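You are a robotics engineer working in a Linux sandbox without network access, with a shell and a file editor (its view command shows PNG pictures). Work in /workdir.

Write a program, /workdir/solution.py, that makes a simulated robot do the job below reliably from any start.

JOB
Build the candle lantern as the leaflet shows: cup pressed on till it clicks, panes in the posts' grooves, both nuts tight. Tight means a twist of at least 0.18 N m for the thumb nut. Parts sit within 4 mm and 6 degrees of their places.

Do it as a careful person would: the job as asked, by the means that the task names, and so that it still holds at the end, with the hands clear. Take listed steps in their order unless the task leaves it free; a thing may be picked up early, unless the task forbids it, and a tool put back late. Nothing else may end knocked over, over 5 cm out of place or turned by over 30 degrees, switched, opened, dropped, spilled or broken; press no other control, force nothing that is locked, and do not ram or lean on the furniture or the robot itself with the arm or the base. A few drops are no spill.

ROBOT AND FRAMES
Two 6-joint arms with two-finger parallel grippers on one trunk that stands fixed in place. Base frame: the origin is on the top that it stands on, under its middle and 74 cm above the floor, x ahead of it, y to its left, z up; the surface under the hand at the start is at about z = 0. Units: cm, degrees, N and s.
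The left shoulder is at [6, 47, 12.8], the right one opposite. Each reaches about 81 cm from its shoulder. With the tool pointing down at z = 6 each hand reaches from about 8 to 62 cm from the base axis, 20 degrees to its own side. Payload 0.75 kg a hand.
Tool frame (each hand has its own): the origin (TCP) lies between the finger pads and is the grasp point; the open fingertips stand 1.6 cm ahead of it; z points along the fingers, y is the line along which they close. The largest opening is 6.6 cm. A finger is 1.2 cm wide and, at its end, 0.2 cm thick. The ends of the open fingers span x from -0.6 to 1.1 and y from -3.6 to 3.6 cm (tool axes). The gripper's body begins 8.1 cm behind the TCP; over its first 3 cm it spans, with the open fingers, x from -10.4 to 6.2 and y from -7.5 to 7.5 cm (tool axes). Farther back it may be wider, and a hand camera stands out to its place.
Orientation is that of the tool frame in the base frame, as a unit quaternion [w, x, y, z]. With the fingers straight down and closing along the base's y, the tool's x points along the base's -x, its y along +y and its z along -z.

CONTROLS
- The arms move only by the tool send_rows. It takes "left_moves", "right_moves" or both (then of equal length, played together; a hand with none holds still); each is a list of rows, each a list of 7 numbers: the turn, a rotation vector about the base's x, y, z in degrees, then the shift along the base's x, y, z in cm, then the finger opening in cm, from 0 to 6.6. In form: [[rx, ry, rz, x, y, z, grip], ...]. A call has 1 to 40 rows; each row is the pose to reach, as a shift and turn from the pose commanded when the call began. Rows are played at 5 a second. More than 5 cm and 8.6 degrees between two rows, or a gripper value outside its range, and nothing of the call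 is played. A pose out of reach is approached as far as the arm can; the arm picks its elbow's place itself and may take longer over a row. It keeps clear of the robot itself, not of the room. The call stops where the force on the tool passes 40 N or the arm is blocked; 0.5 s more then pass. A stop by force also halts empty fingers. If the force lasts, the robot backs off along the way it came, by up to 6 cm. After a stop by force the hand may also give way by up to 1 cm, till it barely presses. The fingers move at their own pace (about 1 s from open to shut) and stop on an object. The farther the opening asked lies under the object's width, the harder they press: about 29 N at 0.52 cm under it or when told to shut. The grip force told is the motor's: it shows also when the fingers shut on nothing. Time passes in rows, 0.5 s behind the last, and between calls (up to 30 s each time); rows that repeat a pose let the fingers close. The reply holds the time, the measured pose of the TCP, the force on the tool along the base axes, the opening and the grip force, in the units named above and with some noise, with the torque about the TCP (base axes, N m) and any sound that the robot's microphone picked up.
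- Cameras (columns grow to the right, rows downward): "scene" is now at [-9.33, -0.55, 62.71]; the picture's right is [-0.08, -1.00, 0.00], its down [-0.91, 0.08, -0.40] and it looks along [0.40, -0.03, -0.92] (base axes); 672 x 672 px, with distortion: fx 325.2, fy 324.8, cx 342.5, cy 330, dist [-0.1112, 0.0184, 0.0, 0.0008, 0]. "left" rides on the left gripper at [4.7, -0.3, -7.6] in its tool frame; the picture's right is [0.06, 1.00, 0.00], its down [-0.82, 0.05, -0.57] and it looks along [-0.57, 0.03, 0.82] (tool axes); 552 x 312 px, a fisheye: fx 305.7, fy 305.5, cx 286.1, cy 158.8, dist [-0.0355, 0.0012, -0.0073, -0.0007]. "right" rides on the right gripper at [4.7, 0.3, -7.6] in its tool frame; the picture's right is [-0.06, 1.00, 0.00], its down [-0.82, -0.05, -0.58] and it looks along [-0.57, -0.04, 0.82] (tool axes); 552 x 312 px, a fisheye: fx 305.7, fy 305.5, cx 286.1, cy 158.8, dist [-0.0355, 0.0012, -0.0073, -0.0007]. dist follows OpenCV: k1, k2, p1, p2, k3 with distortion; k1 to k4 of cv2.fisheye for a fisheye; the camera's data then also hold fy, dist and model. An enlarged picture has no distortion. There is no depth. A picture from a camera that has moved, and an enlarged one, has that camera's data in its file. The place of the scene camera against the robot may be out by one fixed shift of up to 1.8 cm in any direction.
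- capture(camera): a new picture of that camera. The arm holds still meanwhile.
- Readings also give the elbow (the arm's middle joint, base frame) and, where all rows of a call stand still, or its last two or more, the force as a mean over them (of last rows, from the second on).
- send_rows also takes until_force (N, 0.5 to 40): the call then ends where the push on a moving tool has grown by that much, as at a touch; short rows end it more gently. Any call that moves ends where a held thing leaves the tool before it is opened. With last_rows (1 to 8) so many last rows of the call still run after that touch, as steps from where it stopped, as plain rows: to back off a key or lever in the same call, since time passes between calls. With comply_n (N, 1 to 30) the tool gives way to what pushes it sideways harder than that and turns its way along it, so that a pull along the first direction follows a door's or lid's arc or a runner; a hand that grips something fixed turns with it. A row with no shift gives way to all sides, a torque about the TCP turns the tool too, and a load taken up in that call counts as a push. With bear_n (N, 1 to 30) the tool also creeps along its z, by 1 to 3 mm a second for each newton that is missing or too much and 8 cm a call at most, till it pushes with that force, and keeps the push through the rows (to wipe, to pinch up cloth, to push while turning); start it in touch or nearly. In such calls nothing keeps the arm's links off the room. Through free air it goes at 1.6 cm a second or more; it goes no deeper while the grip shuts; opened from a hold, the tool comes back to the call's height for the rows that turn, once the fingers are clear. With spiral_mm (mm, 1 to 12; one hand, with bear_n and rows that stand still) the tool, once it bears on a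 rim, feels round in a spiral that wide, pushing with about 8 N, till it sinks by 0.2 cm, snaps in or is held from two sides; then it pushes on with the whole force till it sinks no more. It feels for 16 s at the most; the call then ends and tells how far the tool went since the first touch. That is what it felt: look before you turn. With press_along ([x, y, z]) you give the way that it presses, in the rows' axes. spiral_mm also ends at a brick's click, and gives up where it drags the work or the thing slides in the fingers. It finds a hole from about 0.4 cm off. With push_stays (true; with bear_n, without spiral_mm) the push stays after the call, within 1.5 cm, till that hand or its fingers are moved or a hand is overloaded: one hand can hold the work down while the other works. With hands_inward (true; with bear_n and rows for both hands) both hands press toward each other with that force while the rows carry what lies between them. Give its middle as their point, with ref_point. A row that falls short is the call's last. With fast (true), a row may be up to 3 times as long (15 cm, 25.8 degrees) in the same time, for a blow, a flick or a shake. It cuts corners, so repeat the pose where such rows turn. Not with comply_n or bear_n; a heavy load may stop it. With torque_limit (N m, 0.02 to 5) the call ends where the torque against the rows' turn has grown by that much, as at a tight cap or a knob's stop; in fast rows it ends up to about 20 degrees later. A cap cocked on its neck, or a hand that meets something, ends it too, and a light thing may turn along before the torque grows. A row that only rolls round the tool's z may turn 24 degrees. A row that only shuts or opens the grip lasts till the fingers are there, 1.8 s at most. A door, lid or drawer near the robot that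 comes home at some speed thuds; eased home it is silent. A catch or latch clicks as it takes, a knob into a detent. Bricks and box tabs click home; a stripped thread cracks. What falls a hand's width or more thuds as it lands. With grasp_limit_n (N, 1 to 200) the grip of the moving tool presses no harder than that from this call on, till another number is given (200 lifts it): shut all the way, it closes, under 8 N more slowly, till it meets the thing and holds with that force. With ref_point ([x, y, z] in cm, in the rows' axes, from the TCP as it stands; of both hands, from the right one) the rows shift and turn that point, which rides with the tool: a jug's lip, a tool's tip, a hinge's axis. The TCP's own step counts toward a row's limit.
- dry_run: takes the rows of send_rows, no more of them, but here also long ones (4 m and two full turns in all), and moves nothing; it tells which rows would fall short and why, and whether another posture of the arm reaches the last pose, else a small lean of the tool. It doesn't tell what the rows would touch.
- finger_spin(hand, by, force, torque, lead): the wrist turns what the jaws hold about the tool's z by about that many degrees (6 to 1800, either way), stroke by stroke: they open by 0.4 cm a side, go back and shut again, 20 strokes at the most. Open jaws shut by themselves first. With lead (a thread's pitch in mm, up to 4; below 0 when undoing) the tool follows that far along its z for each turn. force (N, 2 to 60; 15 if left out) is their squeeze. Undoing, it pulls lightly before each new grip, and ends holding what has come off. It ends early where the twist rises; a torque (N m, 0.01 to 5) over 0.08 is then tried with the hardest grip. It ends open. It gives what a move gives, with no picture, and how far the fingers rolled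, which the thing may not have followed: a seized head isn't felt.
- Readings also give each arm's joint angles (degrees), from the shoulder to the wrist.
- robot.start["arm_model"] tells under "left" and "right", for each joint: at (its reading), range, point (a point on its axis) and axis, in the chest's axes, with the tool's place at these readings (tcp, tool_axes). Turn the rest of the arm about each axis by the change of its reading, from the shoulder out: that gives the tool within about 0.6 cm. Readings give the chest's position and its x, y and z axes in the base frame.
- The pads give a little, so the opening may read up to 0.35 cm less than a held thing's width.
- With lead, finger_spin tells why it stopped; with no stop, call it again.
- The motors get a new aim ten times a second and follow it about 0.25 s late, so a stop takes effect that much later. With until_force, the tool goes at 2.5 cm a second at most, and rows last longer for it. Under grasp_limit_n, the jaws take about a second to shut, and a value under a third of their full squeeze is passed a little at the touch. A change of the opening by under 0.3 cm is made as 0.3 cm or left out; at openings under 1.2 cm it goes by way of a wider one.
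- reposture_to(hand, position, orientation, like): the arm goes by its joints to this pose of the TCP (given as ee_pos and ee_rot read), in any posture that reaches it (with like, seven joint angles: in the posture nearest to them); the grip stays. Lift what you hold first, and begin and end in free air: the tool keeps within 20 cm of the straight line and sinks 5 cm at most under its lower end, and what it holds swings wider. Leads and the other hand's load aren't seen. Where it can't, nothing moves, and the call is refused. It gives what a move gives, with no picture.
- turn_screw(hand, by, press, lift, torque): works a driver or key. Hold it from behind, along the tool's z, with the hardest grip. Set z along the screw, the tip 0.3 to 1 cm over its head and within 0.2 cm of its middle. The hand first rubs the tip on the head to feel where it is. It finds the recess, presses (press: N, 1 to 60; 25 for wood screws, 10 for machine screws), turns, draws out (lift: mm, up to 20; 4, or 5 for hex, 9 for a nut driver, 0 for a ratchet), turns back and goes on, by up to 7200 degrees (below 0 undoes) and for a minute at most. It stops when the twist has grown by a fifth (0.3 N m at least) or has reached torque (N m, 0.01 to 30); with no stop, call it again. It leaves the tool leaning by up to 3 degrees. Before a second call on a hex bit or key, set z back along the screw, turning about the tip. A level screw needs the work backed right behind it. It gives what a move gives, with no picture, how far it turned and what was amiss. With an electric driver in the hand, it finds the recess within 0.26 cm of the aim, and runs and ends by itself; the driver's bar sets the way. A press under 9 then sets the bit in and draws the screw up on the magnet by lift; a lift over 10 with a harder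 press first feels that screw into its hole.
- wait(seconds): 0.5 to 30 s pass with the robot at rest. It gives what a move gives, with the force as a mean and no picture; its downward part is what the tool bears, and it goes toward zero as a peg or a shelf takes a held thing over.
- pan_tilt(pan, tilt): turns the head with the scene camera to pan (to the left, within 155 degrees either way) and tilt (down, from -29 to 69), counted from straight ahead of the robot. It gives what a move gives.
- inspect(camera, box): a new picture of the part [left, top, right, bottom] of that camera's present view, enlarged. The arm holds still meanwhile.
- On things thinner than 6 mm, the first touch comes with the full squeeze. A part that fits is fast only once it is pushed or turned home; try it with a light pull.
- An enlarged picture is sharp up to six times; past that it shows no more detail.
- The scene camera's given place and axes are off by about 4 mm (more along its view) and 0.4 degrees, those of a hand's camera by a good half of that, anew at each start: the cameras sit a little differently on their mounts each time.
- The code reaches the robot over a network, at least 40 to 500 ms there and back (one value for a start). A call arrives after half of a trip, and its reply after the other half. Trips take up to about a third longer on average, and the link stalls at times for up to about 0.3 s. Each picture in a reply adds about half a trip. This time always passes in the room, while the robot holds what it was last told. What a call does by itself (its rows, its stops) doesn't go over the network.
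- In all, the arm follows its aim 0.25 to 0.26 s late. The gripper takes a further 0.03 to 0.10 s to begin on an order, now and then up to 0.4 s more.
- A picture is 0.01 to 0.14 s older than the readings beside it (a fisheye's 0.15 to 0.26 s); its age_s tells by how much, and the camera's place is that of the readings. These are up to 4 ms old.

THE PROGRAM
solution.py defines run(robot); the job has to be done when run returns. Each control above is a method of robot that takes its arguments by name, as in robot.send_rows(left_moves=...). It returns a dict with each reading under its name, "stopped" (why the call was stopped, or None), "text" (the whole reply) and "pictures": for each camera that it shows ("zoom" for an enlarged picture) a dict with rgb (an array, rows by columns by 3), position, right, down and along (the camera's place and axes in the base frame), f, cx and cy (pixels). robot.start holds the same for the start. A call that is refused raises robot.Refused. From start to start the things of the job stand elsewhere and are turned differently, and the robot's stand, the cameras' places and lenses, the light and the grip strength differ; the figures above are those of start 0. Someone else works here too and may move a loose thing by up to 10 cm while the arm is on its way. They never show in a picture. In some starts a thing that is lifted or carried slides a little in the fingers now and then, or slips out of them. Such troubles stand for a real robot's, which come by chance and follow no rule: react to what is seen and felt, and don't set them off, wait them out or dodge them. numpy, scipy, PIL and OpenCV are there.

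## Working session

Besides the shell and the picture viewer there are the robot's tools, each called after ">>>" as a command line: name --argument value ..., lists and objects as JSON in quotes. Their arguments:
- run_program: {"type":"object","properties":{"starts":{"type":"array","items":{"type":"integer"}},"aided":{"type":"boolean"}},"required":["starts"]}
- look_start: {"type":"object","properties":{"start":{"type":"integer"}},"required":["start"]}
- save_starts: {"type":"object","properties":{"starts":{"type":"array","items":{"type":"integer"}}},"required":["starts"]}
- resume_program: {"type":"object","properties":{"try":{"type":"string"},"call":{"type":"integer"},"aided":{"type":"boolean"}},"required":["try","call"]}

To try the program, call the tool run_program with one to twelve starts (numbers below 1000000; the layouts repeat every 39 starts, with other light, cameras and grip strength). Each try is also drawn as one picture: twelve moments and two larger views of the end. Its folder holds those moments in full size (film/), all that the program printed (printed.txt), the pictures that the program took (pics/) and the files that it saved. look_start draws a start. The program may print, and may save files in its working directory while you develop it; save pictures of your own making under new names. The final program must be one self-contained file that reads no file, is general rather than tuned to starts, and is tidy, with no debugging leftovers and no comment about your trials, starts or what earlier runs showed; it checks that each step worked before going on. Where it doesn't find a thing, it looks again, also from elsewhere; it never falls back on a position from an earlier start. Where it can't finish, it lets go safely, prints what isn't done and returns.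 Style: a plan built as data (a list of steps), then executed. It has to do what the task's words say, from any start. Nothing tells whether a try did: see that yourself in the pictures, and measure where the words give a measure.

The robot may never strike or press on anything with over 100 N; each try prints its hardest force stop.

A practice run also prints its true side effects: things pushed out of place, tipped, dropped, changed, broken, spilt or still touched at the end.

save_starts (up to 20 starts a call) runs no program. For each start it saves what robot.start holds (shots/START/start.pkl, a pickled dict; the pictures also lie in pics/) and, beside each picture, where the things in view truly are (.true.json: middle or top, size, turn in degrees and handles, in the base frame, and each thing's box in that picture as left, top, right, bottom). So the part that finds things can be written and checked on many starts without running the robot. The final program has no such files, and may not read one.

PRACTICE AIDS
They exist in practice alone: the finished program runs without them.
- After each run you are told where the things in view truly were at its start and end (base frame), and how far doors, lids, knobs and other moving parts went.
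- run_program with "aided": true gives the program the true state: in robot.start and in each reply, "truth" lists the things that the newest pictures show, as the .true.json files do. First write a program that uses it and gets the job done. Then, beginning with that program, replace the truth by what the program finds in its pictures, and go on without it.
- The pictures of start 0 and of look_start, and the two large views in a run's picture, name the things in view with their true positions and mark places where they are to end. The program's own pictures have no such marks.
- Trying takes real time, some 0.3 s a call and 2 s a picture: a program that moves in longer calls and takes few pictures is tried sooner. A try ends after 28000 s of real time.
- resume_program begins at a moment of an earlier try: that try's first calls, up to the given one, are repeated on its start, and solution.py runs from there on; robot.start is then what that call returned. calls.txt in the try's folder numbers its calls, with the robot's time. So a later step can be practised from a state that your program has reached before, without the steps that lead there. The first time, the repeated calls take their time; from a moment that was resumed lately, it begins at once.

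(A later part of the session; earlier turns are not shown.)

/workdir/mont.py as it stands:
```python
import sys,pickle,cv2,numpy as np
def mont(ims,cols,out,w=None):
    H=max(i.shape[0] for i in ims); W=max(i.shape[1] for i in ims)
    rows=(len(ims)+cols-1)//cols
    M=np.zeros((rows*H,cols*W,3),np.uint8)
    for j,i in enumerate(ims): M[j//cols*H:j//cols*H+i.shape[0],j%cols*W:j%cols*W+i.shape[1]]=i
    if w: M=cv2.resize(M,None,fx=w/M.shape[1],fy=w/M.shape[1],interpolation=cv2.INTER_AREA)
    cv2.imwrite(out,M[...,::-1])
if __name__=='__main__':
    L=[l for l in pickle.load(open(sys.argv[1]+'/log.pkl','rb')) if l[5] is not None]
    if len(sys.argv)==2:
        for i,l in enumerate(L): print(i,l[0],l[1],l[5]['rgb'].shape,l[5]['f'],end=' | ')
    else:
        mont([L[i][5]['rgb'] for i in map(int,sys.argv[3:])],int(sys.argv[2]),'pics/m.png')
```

```bash
cd /workdir && cat src/e_kin.py src/f_arm.py src/g_plan.py src/h_sight.py
```

```text
# ---------------------------------------------------------------- an arm's geometry

def quaternion_pose(place, quaternion):
    return pose(place, Rotation.from_quat(np.roll(quaternion, -1)).as_matrix())


class Linkage:
    """Waist, shoulder, elbow, forearm roll, wrist and tool roll, with the errors of their readings."""

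    STRETCH = 59.0  # farthest that the wrist is taken from the shoulder
    DRIFT = np.r_[[0.06] * 3, [0.15] * 3]  # what the model of the errors leaves unexplained

    def __init__(self, start, side):
        model, used = start["arm_model"][side], [0, 1, 3, 4, 5, 6]
        points = np.array(model["point"]) + start["chest position"]
        mirror = np.sign(model["axis"][0][2])
        self.signs = np.array([mirror, 1, 1, mirror, 1, mirror])
        self.used = used
        self.limits = np.array(model["range"])[used]
        self.shoulder = points[1]
        upper = points[3] - points[1]
        self.lengths = length(np.array([upper, points[5] - points[3], model["tcp"] - np.array(model["point"][5])]))
        outward = np.cross(model["axis"][1], Z)
        self.bend = np.degrees(np.arctan2(upper @ outward, upper[2])) - model["at"][1]
        # errors: six joint zeros, four sags, the shoulder's pose, the tool's pose, the drift
        self.errors = np.zeros(28)
        self.doubt = np.diag(np.r_[1.0, 1.0, 1.0, 2.5, 2.5, 3.5, [0.6] * 4, 1.0, 1.0, 0.2, [0.5] * 3,
                                   [0.06] * 3, [0.4] * 3, self.DRIFT]**2)
        self.last_look = None

    def chain(self, joints):
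        """The tool's pose, and a point on each joint's axis and that axis."""
        waist = rot(joints[0] * Z)
        elbow = self.shoulder + waist @ rot((joints[1] + self.bend) * Y)[:, 2] * self.lengths[0]
        forearm = waist @ rot((joints[1] + joints[2]) * Y)
        wrist = elbow + forearm[:, 2] * self.lengths[1]
        rolled = forearm @ rot(joints[3] * Z)
        tool = rolled @ rot(joints[4] * Y) @ rot(joints[5] * Z)
        points = np.array([self.shoulder, self.shoulder, elbow, wrist, wrist, wrist])
        axes = np.array([Z, waist[:, 1], waist[:, 1], forearm[:, 2], rolled[:, 1], tool[:, 2]])
        return pose(wrist + tool[:, 2] * self.lengths[2], tool), points, axes

    def told(self, joints):
        """The pose that the robot reports at these joint angles."""
        return self.chain(joints)[0]

    def limb_poses(self, joints):
        """Poses of the upper arm and the forearm, with z along them."""
        _, points, axes = self.chain(joints)
        ways = unit(np.diff(points[1:4], axis=0))
        return [pose(point, np.c_[np.cross(axes[1], way), axes[1], way]) for point, way in zip(points[1:3], ways)]

    def rows_for(self, start, end, stride):
        """How many rows the way between two postures takes."""
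        steps = [self.jacobian(joints) @ (end - start) for joints in (start, (start + end) / 2, end)]
        return int(max(max(length(step[:3]), length(step[3:]) / 2) for step in steps) / stride) + 1

    def jacobian(self, joints):
        tool, points, axes = self.chain(joints)
        return np.vstack([np.radians(np.cross(axes, tool[:3, 3] - points)).T, axes.T])

    def real(self, joints, errors=None):
        """Where the tool really is at these joint angles."""
        errors = self.errors if errors is None else errors
        load = np.degrees(self.jacobian(joints)[2]) / 50
        tool = self.told(joints + errors[:6] + load * np.r_[0, errors[6:10], 0])
        stand = pose(self.shoulder)
        return moved(moved(stand, errors[10:16]) @ inv(stand) @ tool @ moved(np.eye(4), errors[16:22]), errors[22:])

    def sensitivity(self, joints):
        now = self.real(joints)
        return np.array([offset(self.real(joints, self.errors + 0.01 * step), now) for step in np.eye(28)]).T * 100

    def expect(self, joints):
        """Get ready for a look from these joint angles; gives the covariance of the tool's pose."""
        travel = 99.0 if self.last_look is None else length(joints - self.last_look)
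        keep = np.r_[np.ones(22), np.full(6, 0.9 * np.exp(-travel / 15))]
        self.errors *= keep
        self.doubt = self.doubt * np.outer(keep, keep) + np.diag(np.r_[np.zeros(22), self.DRIFT**2] * (1 - keep**2))
        self.last_look = joints
        rows = self.sensitivity(joints)
        return rows @ self.doubt @ rows.T

    def learn(self, joints, seen, doubt):
        """Take in the tool's pose, and its covariance, as a look has corrected them."""
        rows = self.sensitivity(joints)
        before = rows @ self.doubt @ rows.T
        gain = self.doubt @ rows.T @ np.linalg.inv(before)
        self.doubt = self.doubt - gain @ (before - doubt) @ gain.T
        for _ in range(2):
            self.errors = self.errors + gain @ offset(seen, self.real(joints))

    def joints_told(self, goal, stretch=None):
        """Joint angles at which the robot reports this pose, or None where it is out of reach."""
        wrist = goal[:3, 3] - goal[:3, 2] * self.lengths[2] - self.shoulder
        span, (upper, fore, _) = length(wrist), self.lengths
        if not 8 < span < (stretch or upper + fore):
            return None
        waist = np.degrees(np.arctan2(wrist[1], wrist[0]))
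        slope = np.degrees(np.arctan2(length(wrist[:2]), wrist[2]))
        first = slope - np.degrees(np.arccos((upper**2 + span**2 - fore**2) / (2 * upper * span))) - self.bend
        second = slope + np.degrees(np.arccos((fore**2 + span**2 - upper**2) / (2 * fore * span)))
        rest = (rot(waist * Z) @ rot(second * Y)).T @ goal[:3, :3]
        wrist_angles = np.degrees([np.arctan2(rest[1, 2], rest[0, 2]), np.arccos(np.clip(rest[2, 2], -1, 1)),
                                   np.arctan2(rest[2, 1], -rest[2, 0])])
        return np.r_[waist, first, second - first, wrist_angles]

    def allowed(self, joints, spare=4.0):
        return (joints is not None and np.all(joints > self.limits[:, 0] + spare)
                and np.all(joints < self.limits[:, 1] - spare) and abs(joints[3]) < 110 and joints[4] > 12)

    def solve(self, goal, stretch=STRETCH):
        """Joint angles that really put the tool at goal, or None."""
        joints = self.joints_told(goal)
        for _ in range(3):
            if joints is None:
                return None
            told = goal @ inv(self.real(joints)) @ self.told(joints)
            joints = self.joints_told(told)
        if joints is None or self.joints_told(told, stretch) is None:
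            return None
        return joints if self.allowed(joints) else None

    def sharpen(self, joints, reported):
        """Joint angles near the given ones that agree with a reported pose."""
        scale = np.r_[[1 / 0.007] * 3, [1 / 0.04] * 3]
        rows = np.vstack([self.jacobian(joints) * scale[:, None], np.eye(6) / 0.1])
        gaps = np.r_[offset(reported, self.told(joints)) * scale, np.zeros(6)]
        return joints + np.linalg.lstsq(rows, gaps, rcond=None)[0]

    def read(self, reply, side):
        joints = np.array(reply[side + "_joint angles"])[self.used] * self.signs
        return self.sharpen(joints, quaternion_pose(reply[side + "_ee_pos"], reply[side + "_ee_rot"]))


# ---------------------------------------------------------------- moving the arms

class Trouble(Exception):
    """A step did not go as it should; it may be tried again."""


class Arm:
    """One arm: where it is, what it was told, and what it holds."""

    PLAY = np.array([0.15, 0.55, 0.35, 0.15, 0.2, 0.1])  # how far a joint's aim must lead it against friction

    def __init__(self, start, side):
        self.side, self.linkage = side, Linkage(start, side)
        self.hand = Body(side + " hand")
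        self.limbs = [Body(side + " limb", limb_shape(3.2, span)) for span in self.linkage.lengths[:2]]
        self.pedestal = Body(side + " pedestal", pedestal_shape(), flat(*self.linkage.shoulder[:2]))
        self.note(start)
        self.mount = inv(self.linkage.told(self.joints)) @ camera_pose(start["pictures"][side])
        self.camera = Body(side + " camera", None, self.mount, self.hand)
        self.aim, self.way = self.joints, np.zeros(6)
        self.opening, self.held = WIDE, None

    def note(self, reply):
        self.width = reply[self.side + "_grip_width"]
        self.force = np.array(reply[self.side + "_ft_force"])
        self.hand.shape = hand_shape(round(self.width, 1))
        self.stand(self.linkage.read(reply, self.side))

    def stand(self, joints):
        self.joints = joints
        self.hand.pose = self.linkage.real(joints)
        for limb, frame in zip(self.limbs, self.linkage.limb_poses(joints)):
            limb.pose = frame

    def rows(self, path):
        """Rows that lead the joints along a path, with the aims taken across the play where a joint turns back."""
        origin, at, rows = self.linkage.told(self.aim), self.joints, []
        for joints in path:
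            way = (self.way + (joints - at) / 0.06).clip(-1, 1)
            self.aim = self.aim + joints - at + (way - self.way) * self.PLAY
            at, self.way = joints, way
            rows.append([*np.roll(offset(self.linkage.told(self.aim), origin), 3).tolist(), self.opening])
        return rows

    def line(self, goal, start=None):
        """Joint angles along the straight way to goal, or None where a part of it is out of reach."""
        start = self.hand.pose if start is None else start
        step = offset(goal, start)
        count = int(max(length(step[:3]) / 1.5, length(step[3:]) / 5)) + 1
        path = [self.linkage.solve(moved(start, step * k / count), self.linkage.STRETCH + 0.5)
                for k in range(1, count + 1)]
        return None if any(joints is None for joints in path) else path


class Rig:
    """The robot's controls, with both arms kept track of."""

    def __init__(self, robot):
        self.robot = robot
        self.left, self.right = self.arms = [Arm(robot.start, side) for side in ("left", "right")]
        self.heard = ""

    def note(self, reply):
        for arm in self.arms:
            arm.note(reply)
        self.reply = reply
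        return reply

    def drive(self, paths, stride=3.0, rest=0, **options):
        """Lead arms together along their paths ({arm: joint angles}), at about stride cm a row."""
        dense = {arm: [arm.joints] for arm in paths}
        for goals in zip(*paths.values()):
            count = max(arm.linkage.rows_for(dense[arm][-1], goal, stride) for arm, goal in zip(paths, goals))
            for arm, goal in zip(paths, goals):
                dense[arm] += list(np.linspace(dense[arm][-1], goal, count + 1)[1:])
        total = len(dense[arm])
        for first in range(1, total, 24):
            hold = rest if first + 24 >= total else 0
            moves = {arm.side + "_moves": arm.rows(path[first:first + 24]) for arm, path in dense.items()}
            reply = self.note(self.robot.send_rows(**{key: rows + rows[-1:] * hold for key, rows in moves.items()},
                                                   **options))
            if reply["stopped"] or "out of reach" in reply["text"]:
                for arm in paths:
                    arm.aim, arm.way = arm.joints, np.zeros(6)
            if reply["stopped"]:
                return reply["stopped"]
        return None

    def grip(self, arms, opening, **options):
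        for arm in arms:
            arm.opening = opening
        self.drive({arm: [arm.joints] for arm in arms}, rest=1, **options)

    def slide(self, arm, goal, stride=1.5):
        """Take the tool straight to goal."""
        path = arm.line(goal)
        if path is None:
            raise Trouble(f"the {arm.side} hand does not reach")
        if self.drive({arm: path}, stride):
            raise Trouble(f"the {arm.side} hand met something")

    def nudge(self, arm, goal, point, shift):
        """Shift a point of the tool, and take back a part of the tool's turn from goal."""
        at = arm.hand.pose @ pose(point)
        turn = offset(goal, at)[3:]
        self.slide(arm, moved(at, np.r_[shift, 0.6 * turn * (length(turn) > 0.5)]) @ pose(-np.asarray(point)))

    def settle(self, arm, goal, point=(0, 0, 0), within=0.08, tries=6):
        """Correct until a point of the tool is where it belongs at goal."""
        for _ in range(tries):
            miss = apply(goal, point) - apply(arm.hand.pose, point)
            if length(miss * [1, 1, 0.6]) < within:
                break
            self.nudge(arm, goal, point, 0.7 * miss)

    def creep(self, arm, goal, point=(0, 0, 0), step=0.15, push=0.6, way=-Z):
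        """Go along way to goal in small steps, until the aim is push ahead of a halted tool; gives the way left."""
        lag = 0.0
        while True:
            before = apply(arm.hand.pose, point)
            miss = apply(goal, point) - before
            left = miss @ way
            if left < 0.05 or lag > push:
                return left
            ahead = np.clip(left, 0.12, step)
            self.nudge(arm, goal, point, 0.6 * (miss - left * way) + ahead * way)
            gone = (apply(arm.hand.pose, point) - before) @ way
            lag = 0.0 if gone > 0.6 * ahead else lag + ahead - gone


# ---------------------------------------------------------------- free space

def box_around(shape, frame):
    middle, half = shape.bounds
    return np.r_[apply(frame, middle), np.abs(frame[:3, :3]) @ half]


class Space:
    """Where one arm may go among the things as they stand, with a load (shapes, and their poses in the hand)."""

    def __init__(self, arm, things, opening=None, load=None):
        self.arm, self.linkage = arm, arm.linkage
        riding = [thing for thing in things if thing.rides_on(arm.hand)]
        self.load = [(thing.shape, inv(arm.hand.pose) @ thing.pose) for thing in riding] if load is None else load
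        self.hand = arm.hand.shape if opening is None else hand_shape(round(opening, 1))
        self.fixed = [(thing.shape, thing.pose) for thing in things if thing not in (*riding, arm.hand, *arm.limbs)]
        self.boxes = np.array([box_around(*item) for item in self.fixed])
        self.own = np.array([thing is arm.pedestal for thing in things if thing not in (*riding, arm.hand, *arm.limbs)])

    def distance(self, shape, frame, skip=False):
        box = box_around(shape, frame)
        near = np.all(np.abs(self.boxes[:, :3] - box[:3]) < self.boxes[:, 3:] + box[3:] + FAR, 1) & ~np.array(skip)
        return min([FAR] + [gap(shape, frame, *self.fixed[k]) for k in np.flatnonzero(near)])

    def clearance(self, joints, table=True):
        """How near the arm and its load come to anything, up to FAR."""
        if joints is None:
            return -FAR
        tool = self.linkage.real(joints)
        moving = [(self.hand, tool), *[(shape, tool @ local) for shape, local in self.load]]
        result = min(self.distance(shape, frame) for shape, frame in moving)
        for limb, frame in zip(self.arm.limbs, self.linkage.limb_poses(joints)):
            result = min(result, self.distance(limb.shape, frame, self.own) - 0.5)
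        if table:
            result = min(result, *[apply(frame, shape.cloud)[:, 2].min() for shape, frame in moving])
        return result

    def open_between(self, start, end, margin):
        count = self.linkage.rows_for(start, end, 1.6)
        shares = np.arange(1, count + 1) / (count + 1)
        order = np.argsort(np.arange(count) * 0.618 % 1)
        return all(self.clearance(start + (end - start) * share) >= margin for share in shares[order])

    def route(self, goal):
        """Postures that lead from where the arm is to the goal posture, clear of everything."""
        random, ends = np.random.default_rng(0), [self.arm.joints, goal]
        nodes, clear = list(ends), [self.clearance(joints) for joints in ends]
        known = {}
        for attempt in range(4):
            for joints in self.stopovers(ends, random, 12 + 20 * attempt):
                if self.clearance(joints) > 2.0:
                    nodes.append(joints)
                    clear.append(2.0)
            places = np.array([np.r_[self.linkage.told(joints)[:3, 3], joints[3:] / 8] for joints in nodes])
            costs = length(places[:, None] - places) + 3.0
            while True:
                for (a, b), is_open in known.items():
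                    costs[a, b] = costs[b, a] = costs[a, b] * is_open
                before = dijkstra(costs, indices=0, return_predecessors=True)[1]
                if before[1] < 0:
                    break
                chain = [1]
                while chain[0]:
                    chain.insert(0, before[chain[0]])
                for a, b in zip(chain, chain[1:]):
                    if (a, b) not in known:
                        known[a, b] = self.open_between(nodes[a], nodes[b], min(2.0, clear[a], clear[b]) - 0.2)
                    if not known[a, b]:
                        break
                else:
                    return [nodes[k] for k in chain[1:]]
        raise Trouble(f"the {self.arm.side} arm has no free way")

    def stopovers(self, ends, random, count):
        """Postures above both ends, and others between and around them."""
        for end, rise in product(ends, (3, 7, 12, 18)):
            yield self.linkage.solve(shifted(self.linkage.real(end), rise * Z))
        for _ in range(count):
            joints = ends[0] + (ends[1] - ends[0]) * random.choice([0, 1, random.random()])
            tool = self.linkage.real(joints)
            inward = unit((self.linkage.shoulder - tool[:3, 3]) * [1, 1, 0])
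            place = tool[:3, 3] + inward * random.uniform(0, 16) + random.normal(0, 4, 3)
            place[2] = random.uniform(min(tool[2, 3], 30), 37)
            found = self.linkage.solve(pose(place, tool[:3, :3]))
            if found is not None and abs(found[5] - joints[5]) < 90:
                yield found


# ---------------------------------------------------------------- looking

def on_table(body, shift, turn):
    """A thing that stands flat may be out along the table and about the vertical only."""
    return Loose(body, (shift, shift, 0), (0, 0, 0 if body.kind.round else turn))


class Sight:
    """Takes pictures, and corrects the poses of things, hands and cameras by them."""

    GOOD = 0.5  # the least quality of a fit that is believed

    def __init__(self, rig, things):
        self.rig, self.things = rig, things
        pictures = rig.robot.start["pictures"]
        self.lenses = {name: Lens(pictures[name]) for name in ("scene", "left", "right")}
        self.head = Body("scene camera", None, camera_pose(pictures["scene"]))

    def view(self, arm=None, points=None):
        """A picture from an arm's camera, or else the scene camera; enlarged around points where they are given."""
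        name, camera = (arm.side, arm.camera) if arm else ("scene", self.head)
        if points is None:
            picture = self.rig.robot.capture(camera=name)["pictures"][name]
        else:
            lens = self.lenses[name]
            pixels = lens.project(apply(inv(camera.pose), points))
            low, high = pixels.min(0), pixels.max(0)
            side = int(np.clip((high - low).max() + 24, lens.size.max() / 6, lens.size.min()))
            corner = np.clip((low + high - side) / 2, 0, lens.size - side).astype(int)
            box = [*corner.tolist(), *(corner + side).tolist()]
            picture = self.rig.robot.inspect(camera=name, box=box)["pictures"]["zoom"]
        if arm:
            arm.stand(arm.linkage.sharpen(arm.joints, camera_pose(picture) @ inv(arm.mount)))
        return View(picture, camera)

    def screens(self):
        return [thing for thing in self.things if thing.name != "mast"]

    def measure(self, arm, views, bodies, loose, search=True, least=GOOD):
        """Fit bodies to the views, with the arm's hand loose too; a poor fit changes nothing and gives None."""
        if arm:
            loose = [Loose(arm.hand, doubt=arm.linkage.expect(arm.joints)), *loose]
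        fit = Fit(views, bodies, loose, self.screens())
        fit = fit.search() if search else fit.refine()
        if fit.quality(bodies[0]) < least:
            for item in loose:
                item.undo()
            return None
        if arm:
            root = loose[0].root
            arm.linkage.learn(arm.joints, arm.hand.pose, root @ fit.doubt[:6, :6] @ root.T)
            arm.stand(arm.joints)
        return fit

    def find_fingers(self, arm, views):
        """Correct the place of a hand's camera by where it sees the open fingers."""
        fingers = Body("fingers", finger_outline(), parent=arm.hand)
        arm.camera.local = arm.mount
        return Fit(views, [fingers], [Loose(arm.camera, 0.2, 0.25)]).search().quality()
```

```bash
cd /workdir && cat src/j_job.py; cat harness.py dev.py; cat runs/011_start5/solution.py; cat solution.py
```

```text
# ---------------------------------------------------------------- the job

PARKED = np.array([0.0, -20.0, 80.0, 0.0, 120.0, 0.0])


def bearing_of(arm, place):
    outward = place - arm.linkage.shoulder
    return np.degrees(np.arctan2(outward[1], outward[0]))


def outline_points(bodies):
    return np.vstack([apply(body.pose, body.shape.cloud[::3]) for body in bodies])


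class Workshop:
    """The robot, what it knows of the table, and the moves that all steps are made of."""

    def __init__(self, robot):
        self.rig = Rig(robot)
        self.left, self.right = self.arms = self.rig.arms
        self.things = [body for arm in self.arms for body in (arm.hand, *arm.limbs, arm.pedestal)]
        self.sight = Sight(self.rig, self.things)
        self.things.append(Body("mast", mast_shape(self.sight.head.place)))

    def parts(self, kind=None):
        return [thing for thing in self.things if isinstance(thing, Part) and kind in (None, thing.kind)]

    @property
    def base(self):
        return self.parts(BASE)[0]

    def other(self, arm):
        return self.right if arm is self.left else self.left

    def space(self, arm, without=(), **options):
        """The arm's free space; the other arm is left out while it can still be sent away."""
        return Space(arm, [thing for thing in self.things if thing not in without], **options)

    def go(self, arm, joints, stride=3.5):
        if joints is None:
            raise Trouble(f"the {arm.side} hand does not reach")
        if self.rig.drive({arm: self.space(arm).route(joints)}, stride):
            raise Trouble(f"the {arm.side} arm met something")

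    def park(self, *arms):
        for arm in arms or self.arms:
            if np.abs(arm.joints - PARKED).max() > 4:
                self.go(arm, PARKED)

    def viewpoints(self, arm, target, rolls):
        """Postures from which the arm's camera looks at a point, one for each roll of the tool."""
        space, bearing = self.space(arm), bearing_of(arm, target)
        for roll in rolls:
            for tilt, distance in product((10, 25, 40, 55), (30, 35, 40)):
                axes = hand_down(bearing, tilt) @ rot(roll * Z)
                place = target - axes @ (distance * np.array([-0.45, 0, 0.89]) + arm.mount[:3, 3])
                joints = arm.linkage.solve(pose(place, axes))
                if space.clearance(joints) >= FAR - 0.5:
                    yield joints
                    break

    def calibrate(self, arm, anchor, rolls):
        """Learn the errors of an arm by looking at a thing whose pose is known."""
        views = []
        for joints in self.viewpoints(arm, anchor.place + 3 * Z, rolls):
            self.go(arm, joints)
            views.append(self.sight.view(arm))
            self.sight.measure(arm, views[-1:], [anchor], [on_table(anchor, 0.05, 0.1)])
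        return views

    # ------------------------------------------------------------ choosing grips

    def arm_bodies(self):
        return [body for arm in self.arms for body in (arm.hand, *arm.limbs)]

    def grip_cost(self, space, kind, tool, rise):
        """How awkward it is to have the tool at a part, and to come and go there; infinite where it cannot be."""
        linkage = space.linkage
        postures = [linkage.solve(frame) for frame in (tool, kind.clear_of(tool, 1.5), shifted(tool, rise * Z))]
        if any(joints is None for joints in postures) or np.ptp([joints[5] for joints in postures]) > 45:
            return np.inf
        clearance = min(space.clearance(joints, table=False) for joints in postures)
        if clearance < 0.3:
            return np.inf
        return 1 / clearance + (abs(postures[0][5]) / 180)**2 + (abs(postures[0][3]) / 45)**2

    def ways(self, part, goals, rise, tilts=(0,), lift=2.5):
        """The ways (cost, arm, grip, goal) to take a part from where it stands to one of the goals, best first."""
        kind, found = part.kind, []
        for arm in self.arms:
            space = self.space(arm, [part, *self.arm_bodies()], opening=kind.opening)
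            costs = {}

            def cost(tool, height):
                key = (np.round(tool, 2) + 0.0).tobytes()
                if key not in costs:
                    costs[key] = self.grip_cost(space, kind, tool, height)
                return costs[key]

            for tilt in tilts:
                for grip in kind.grips(tilt):
                    taking = cost(part.pose @ grip, lift) + (tilt / 20)**2
                    if taking < np.inf:
                        for goal, turn in product(goals, np.arange(0, 360, kind.period)):
                            turned = goal @ flat(0, 0, turn)
                            found.append((taking + cost(turned @ grip, rise), arm, grip, turned))
        return sorted((way for way in found if way[0] < np.inf), key=lambda way: way[0])

    # ------------------------------------------------------------ taking and letting go

    def spot(self, arm, part, shift):
        """Look with an arm's camera at a part that stands in the room; gives how far it was out."""
        before, views = part.place.copy(), [self.sight.view(arm)]
        if part.parent is None:
            found = self.sight.measure(arm, views, [part], [on_table(part, shift, 4 * shift)])
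        else:
            loose = [Loose(part, 0.05, (1, 1, 1)), on_table(part.parent, shift / 2, shift)]
            found = self.sight.measure(arm, views, [part, part.parent], loose)
        if not found:
            raise Trouble(f"the {part.name} is not where it was")
        return length(part.place - before)

    def pick(self, arm, part, grip, lift=2.5):
        kind, rig = part.kind, self.rig
        self.park(self.other(arm))
        arm.opening = kind.opening
        above = kind.clear_of(part.pose @ grip, 3.0)
        joints = arm.linkage.solve(above)
        self.go(arm, arm.linkage.solve(kind.clear_of(part.pose @ grip, 1.5)) if joints is None else joints)
        self.spot(arm, part, 0.6)
        rig.slide(arm, kind.clear_of(part.pose @ grip, 0.5))
        rig.settle(arm, kind.clear_of(part.pose @ grip, 0.5), within=0.15)
        self.spot(arm, part, 0.15)
        tool = part.pose @ grip
        rig.slide(arm, tool @ pose(-0.8 * Z), 1.0)
        rig.creep(arm, tool, step=0.4, way=tool[:3, 2])
        rig.settle(arm, tool, within=0.1)
        rig.grip([arm], 0.0)
        if abs(arm.width - kind.width + 0.1) > 0.4:
            rig.grip([arm], kind.opening)
            rig.slide(arm, kind.clear_of(arm.hand.pose))
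            raise Trouble(f"the fingers missed the {part.name}")
        held_at = pose(kind.point)
        slack = offset(inv(arm.hand.pose) @ part.pose @ grip @ held_at, held_at) * [1, 0, 1, 0, 1, 0]
        part.parent, arm.held = arm.hand, part
        part.local = moved(held_at, slack) @ inv(held_at) @ inv(grip)
        rig.slide(arm, shifted(arm.hand.pose, lift * Z), 0.8)

    def in_hand(self, arm, slack=1.0):
        """The held part, as loose as the fingers leave it."""
        part = arm.held
        pivot = apply(inv(part.local), part.kind.point)
        return Loose(part, np.array([0.15, 0.04, 0.15]) * slack, np.array([0.4, 1.5, 0.4]) * slack, pivot,
                     arm.hand.pose[:3, :3])

    def release(self, arm, parent=None):
        part = arm.held
        self.rig.grip([arm], part.kind.opening)
        part.attach(parent)
        arm.held = None
        self.rig.slide(arm, part.kind.clear_of(arm.hand.pose), 1.0)

    # ------------------------------------------------------------ moving the base

    def carry_base(self, spot):
        carry = next((carry for carry in Carry.options(self, spot) if carry.feasible()), None)
        if carry is None:
            raise Trouble("the base cannot be carried there")
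        rig, base = self.rig, self.base
        for arm in self.arms:
            arm.opening = 3.0
            self.go(arm, arm.linkage.solve(carry.tool(arm, base.pose) @ pose(-5.5 * Z)))
            self.spot(arm, base, 0.3)
        for arm in self.arms:
            self.spot(arm, base, 0.2)
            rig.slide(arm, carry.tool(arm, base.pose))
            rig.settle(arm, carry.tool(arm, base.pose), within=0.1)
        rig.grip(self.arms, 0.0)
        poses = carry.poses()
        paths = {}
        for arm in self.arms:
            slack = inv(carry.tool(arm, poses[0])) @ arm.hand.pose
            paths[arm] = [arm.linkage.solve(carry.tool(arm, frame) @ slack, 60) for frame in poses[1:]]
        for part, stride in ((slice(1), 0.5), (slice(1, -1), 1.2), (slice(-1, None), 0.4)):
            rig.drive({arm: path[part] for arm, path in paths.items()}, stride)
        rig.drive({arm: path[-1:] for arm, path in paths.items()})
        base.pose = poses[-1]
        rig.grip(self.arms, 3.0)
        rig.drive({arm: [arm.linkage.solve(arm.hand.pose @ pose(-5.5 * Z))] for arm in self.arms}, 1.0)


class Carry:
    """A way for both hands to carry the base, each by the top of a rod, to another spot."""

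    def __init__(self, shop, side, turn, spot, tilts, lift, turning):
        self.shop, self.turn, self.spot, self.lift, self.turning = shop, turn, spot, lift, turning
        self.sides, self.tilts = dict(zip(shop.arms, (side, -side))), dict(zip(shop.arms, tilts))

    @classmethod
    def options(cls, shop, spot):
        """The left hand takes the rod that ends up on its side."""
        turns = [(side, yaw_of(spot) % 180 - 90 - wrap(yaw_of(shop.base.pose) - 90 * side)) for side in (1, -1)]
        for lift, (side, turn), turning, tilts in product(
                (1.5, 3.5, 6.0, 9.5), sorted(turns, key=lambda item: abs(item[1])), ((0, 1), (0.5, 1), (0, 0.5)),
                ((35, 35), (35, 55), (55, 35), (55, 55), (55, 70), (70, 55))):
            yield cls(shop, side, turn, spot, tilts, lift, turning)

    def poses(self):
        start = self.shop.base.pose
        shift, (early, late) = self.spot[:3, 3] - start[:3, 3], self.turning
        shares = np.linspace(0, 1, int(length(shift) / 2.5 + abs(self.turn) / 10) + 2)
        turns = self.turn * np.clip((shares - early) / (late - early), 0, 1)
        high = [moved(start, np.r_[shift * share + self.lift * Z, turn * Z]) for share, turn in zip(shares, turns)]
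        return [start, *high, shifted(high[-1], -self.lift * Z)]

    def tool(self, arm, base_pose):
        place = apply(base_pose, (self.sides[arm] * ROD, 0, ROD_TOP - 1.5))
        return pose(place, hand_down(bearing_of(arm, place), self.tilts[arm])) @ pose((-PAD, 0, -0.2))

    def feasible(self):
        shop, poses, hand = self.shop, self.poses(), hand_shape(3.0)
        tools = [[self.tool(arm, frame) for arm in shop.arms] for frame in poses]
        tools += [[tool @ pose(-5.5 * Z) for tool in pair] for pair in (tools[0], tools[-1])]
        if any(arm.linkage.joints_told(tool, 58) is None for pair in tools for arm, tool in zip(shop.arms, pair)):
            return False
        load = [thing for thing in shop.things if thing.rides_on(shop.base)]
        spaces = [shop.space(arm, load + shop.arm_bodies(), opening=3.0) for arm in shop.arms]
        least = min(1.0, spaces[0].distance(BASE.shape, poses[1]) - 0.05)
        return (all(spaces[0].distance(BASE.shape, frame) > least for frame in poses[2:-1])
                and all(gap(hand, left, hand, right) > 1.5 for left, right in tools)
                and all(space.clearance(space.linkage.solve(tool)) > 1.0
                        for pair in tools for space, tool in zip(spaces, pair)))
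"""dev only: logging, checkpoints, truth"""
from dev import *
import dev,os
LOG=open('log.txt','w') if not os.getcwd().rstrip('/').endswith('workdir') else sys.stdout
class Counted:
    def __init__(s,robot,n=0): s.__dict__.update(r=robot,n=n,truth=None,last=None,t=0,pic=None)
    def __getattr__(s,k):
        a=getattr(s.r,k)
        if k in('start','Refused'): return a
        def f(**kw):
            s.__dict__['n']+=1; r=a(**kw); s.__dict__['last']=r
            if r.get('truth'): s.__dict__['truth']=r['truth']
            if 't' in r: s.__dict__['t']=r['t']
            if r.get('stopped'): log('STOPPED',r['stopped'])
            extra=[l for l in r['text'].split('\n') if not l.startswith(('t:','left_','right_','chest','head pan','left joints allow','right joints allow','taken','truth'))] if k not in('capture','inspect') else []
            if extra: log('EXTRA',extra)
            return r
        return f
R=[None]
def log(*a):
    print('[%d %.0fs]'%((R[0].n,R[0].t) if R[0] else (0,0)),*a,file=LOG,flush=True)
def fmt(T): return '(%.2f %.2f %.2f y%.1f l%.1f)'%(*T[:3,3],yaw_of(T),lean_of(T))
_measure=Sight.measure
def measure(self,arm,views,bodies,loose,*a,**k):
    t=time.process_time(); h0=arm.hand.pose if arm else None; fits=[]
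    _undo=Loose.undo; shots=[]
    def draw():
        if not shots: shots.append([overlay(v,bodies,self.screens()) for v in views])
    def undo(s): draw(); _undo(s)
    _q=Fit.quality
    def q(s,b=None): fits[:]=[s]; return _q(s,b)
    Loose.undo=undo; Fit.quality=q
    try: f=_measure(self,arm,views,bodies,loose,*a,**k)
    finally: Loose.undo=_undo; Fit.quality=_q
    draw(); os.makedirs('ov',exist_ok=True); mont(shots[0],len(views),'ov/%04d.jpg'%R[0].n)
    log('look',arm.side[0] if arm else '-','OK' if f else 'FAIL',' '.join('%s %.2f/%d'%(b.name,fits[0].quality(b),fits[0].seen[b]) for b in bodies),'| hand',offset(arm.hand.pose,h0) if arm else '',
        *['| %s %s'%(l.body.name,offset(l.frame(),(l.first if l.body.parent is None else l.body.parent.pose@l.first)@l.pivot)) for l in loose[:3]],'%.1fs'%(time.process_time()-t))
    return f
Sight.measure=measure
def wrap_robot(robot,n=0): R[0]=Counted(robot,n); return R[0]
def save(shop,tag=''):
    r=shop.rig.robot; shop.rig.robot=None; rep=shop.rig.reply; shop.rig.reply=None
    pickle.dump((shop,r.n),open('state_%d.pkl'%r.n,'wb')); shop.rig.robot=r; shop.rig.reply=rep; log('SAVED',tag)
def load(robot,path):
    shop,n=pickle.load(open('/workdir/runs/'+path,'rb')); shop.rig.robot=wrap_robot(robot,n); return shop
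NAMES={'lantern base':BASE,'beeswax candle':CANDLE,'corner post':CORNER_POST,'glass pane':GLASS,'top frame':TOP_FRAME,'copper hood':HOOD,'strap handle':STRAP,'candle cup':CUP,'thumb nut':NUT}
def seed(shop,truth):
    for t in truth:
        k=NAMES[t['name']]; shop.things.append(Part(k,flat(*t['centre'][:2],t['yaw'],{CORNER_POST:2.0,GLASS:0.5}.get(k,0))))
    for k,r in((CORNER_POST,POST_RACK),(GLASS,PANE_RACK)):
        p=np.array([b.place for b in shop.parts(k)]); rack=Part(r,flat(p[:,0].mean(),p[:,1].mean())); shop.things.append(rack)
        for b in shop.parts(k): b.attach(rack)
def show_truth(*names):
    for t in R[0].truth or []:
        if any(n in t['name'] for n in names): log('   truth',t['name'],t['centre'],t['yaw'],t['tilt'],t['foot_top_z'])
import glob,pickle,json,sys,time
for f in sorted(glob.glob('/workdir/src/*.py')): exec(compile(open(f).read(),f,'exec'))
np.set_printoptions(precision=2,suppress=True,linewidth=180)
from mont import mont
def pics(run): return [l for l in pickle.load(open(run+'/log.pkl','rb')) if l[5] is not None]
def overlay(view,bodies,screens=(),k=1,crop=None,gamma=0.8):
    im=cv2.resize((255*(view.rgb/255)**gamma).astype(np.uint8),None,fx=k,fy=k,interpolation=cv2.INTER_CUBIC)
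    allp=[]
    for b in bodies:
        t=Trace(view,b,[*bodies,*screens],4.0)
        if len(t.points)==0: continue
        t.locate(); gap,clear=t.match(3,1); allp.append(t.pixels)
        for p,g,c in zip(t.pixels,gap,clear):
            q=np.rint((p+0.5)*k-0.5).astype(int)
            im[max(q[1],0):q[1]+1+(k>1),max(q[0],0):q[0]+1+(k>1)]=(0,255,0) if abs(g)<1 and c>0.4 else (255,0,255)
    if crop and allp:
        a=np.vstack(allp); c=((a.min(0)+a.max(0))/2*k).astype(int); c=c.clip(crop//2,np.maximum(np.array(im.shape[1::-1])-crop//2,crop//2))
        im=im[max(c[1]-crop//2,0):c[1]+crop//2,max(c[0]-crop//2,0):c[0]+crop//2]
    return im
def filepic(base):
    p=json.load(open(base+'.json')); p['rgb']=cv2.imread(base+'.png')[...,::-1].copy(); return p
def rectify(view,frame,hx,hy,s=40):
    gx,gy=np.meshgrid(np.arange(-hx,hx,1/s),np.arange(hy,-hy,-1/s))
    px=view.project(apply(frame,np.stack([gx,gy,0*gx],-1))).astype(np.float32)
    return cv2.remap(view.rgb,px,None,cv2.INTER_CUBIC)
import sys; sys.path.insert(0,'/workdir')
from harness import *
def run(robot):
    robot=wrap_robot(robot); shop=Workshop(robot); rig=shop.rig; S=shop.sight
    fv={a:[View(robot.start['pictures'][a.side],a.camera)] for a in shop.arms}
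    rig.drive({a:[a.linkage.solve(pose(np.r_[a.hand.place[:2]*0.85+a.linkage.shoulder[:2]*0.15,31],a.hand.pose[:3,:3])),PARKED] for a in shop.arms})
    for a in shop.arms:
        fv[a].append(S.view(a)); log('fingers',S.find_fingers(a,fv[a]),offset(a.camera.local,a.mount))
    robot.pan_tilt(pan=0,tilt=62)
    p=robot.capture(camera='scene')['pictures']['scene']; S.head.pose=camera_pose(p); seed(shop,robot.truth)
    big=[shop.base,*shop.parts(TOP_FRAME),*shop.parts(POST_RACK),*shop.parts(PANE_RACK)]
    whole=View(p,S.head)
    for b in big+[p for p in shop.parts() if p.parent is None and p not in big]: S.measure(None,[whole],[b],[on_table(b,1.0,1.5)])
    views=[S.view(None,apply(b.pose,b.shape.cloud)) for b in big]
    S.measure(None,views,big,[Loose(S.head,(0,0,0.8),(0.5,0.5,0)),*[on_table(b,1,1) for b in big]],False)
    S.measure(None,views,big,[Loose(S.head,(0,0,0.8),(0.5,0.5,0)),*[on_table(b,1,1) for b in big]],False)
    for b in [p for p in shop.parts() if p.parent is None and p not in big]: S.measure(None,[whole],[b],[on_table(b,0.5,1.5)])
    for b in shop.parts(): log(b.name,fmt(b.pose))
    for a,rack in zip(shop.arms,big[2:]):
        shop.calibrate(a,shop.base,(0,-80,80,160)); shop.calibrate(a,big[1] if a is shop.left else rack,(0,90)); shop.park(a)
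        log(a.linkage.errors, np.sqrt(np.diag(a.linkage.doubt)))
    save(shop,'calibrated')
import sys; sys.path.insert(0,'/workdir')
from harness import *
def run(robot):
    shop=load(robot,'011_start5/state_35.pkl'); rig=shop.rig; S=shop.sight; out=[]
    for p in shop.parts(): p.kind=[k for k in globals().values() if isinstance(k,Kind) and k.name==p.name][0]
    for part,arm,dist in((shop.parts(CANDLE)[0],rig.right,17),(shop.parts(CUP)[0],rig.right,16),(shop.parts(NUT)[0],rig.right,14),(shop.parts(HOOD)[0],rig.right,20),(shop.parts(STRAP)[0],rig.right,28),(shop.parts(GLASS)[0],rig.right,28),(shop.parts(CORNER_POST)[1],rig.left,28),(shop.parts(TOP_FRAME)[0],rig.left,26),(shop.base,rig.left,30)):
        shop.park(shop.other(arm)); target=part.place+part.kind.height/2*Z; sp=shop.space(arm)
        for tilt,dh,roll in((0,0,0),(20,25,0),(20,-25,30),(-10,0,90),(35,0,0)):
            for d in(dist,dist+3,dist+6,dist+10):
                axes=hand_down(bearing_of(arm,target)+dh,tilt)@rot(roll*Z)
                q=arm.linkage.solve(pose(target-axes@(d*np.array([-0.42,0,0.907])+arm.mount[:3,3]),axes))
                if sp.clearance(q)>1.5: break
            else: continue
            shop.go(arm,q); v=S.view(arm); S.measure(arm,[v],[shop.base if 0 else part]+([part.parent] if part.parent else []),[on_table(part.parent or part,0.15,0.5)],least=0.6)
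            z=rig.robot.last['pictures'][arm.side]; S.view(arm,outline_points([part]))
            out.append((part.name,part.pose,arm.camera.pose,z,rig.robot.last['pictures']['zoom'],arm.hand.pose))
    pickle.dump(out,open('views.pkl','wb'))
```

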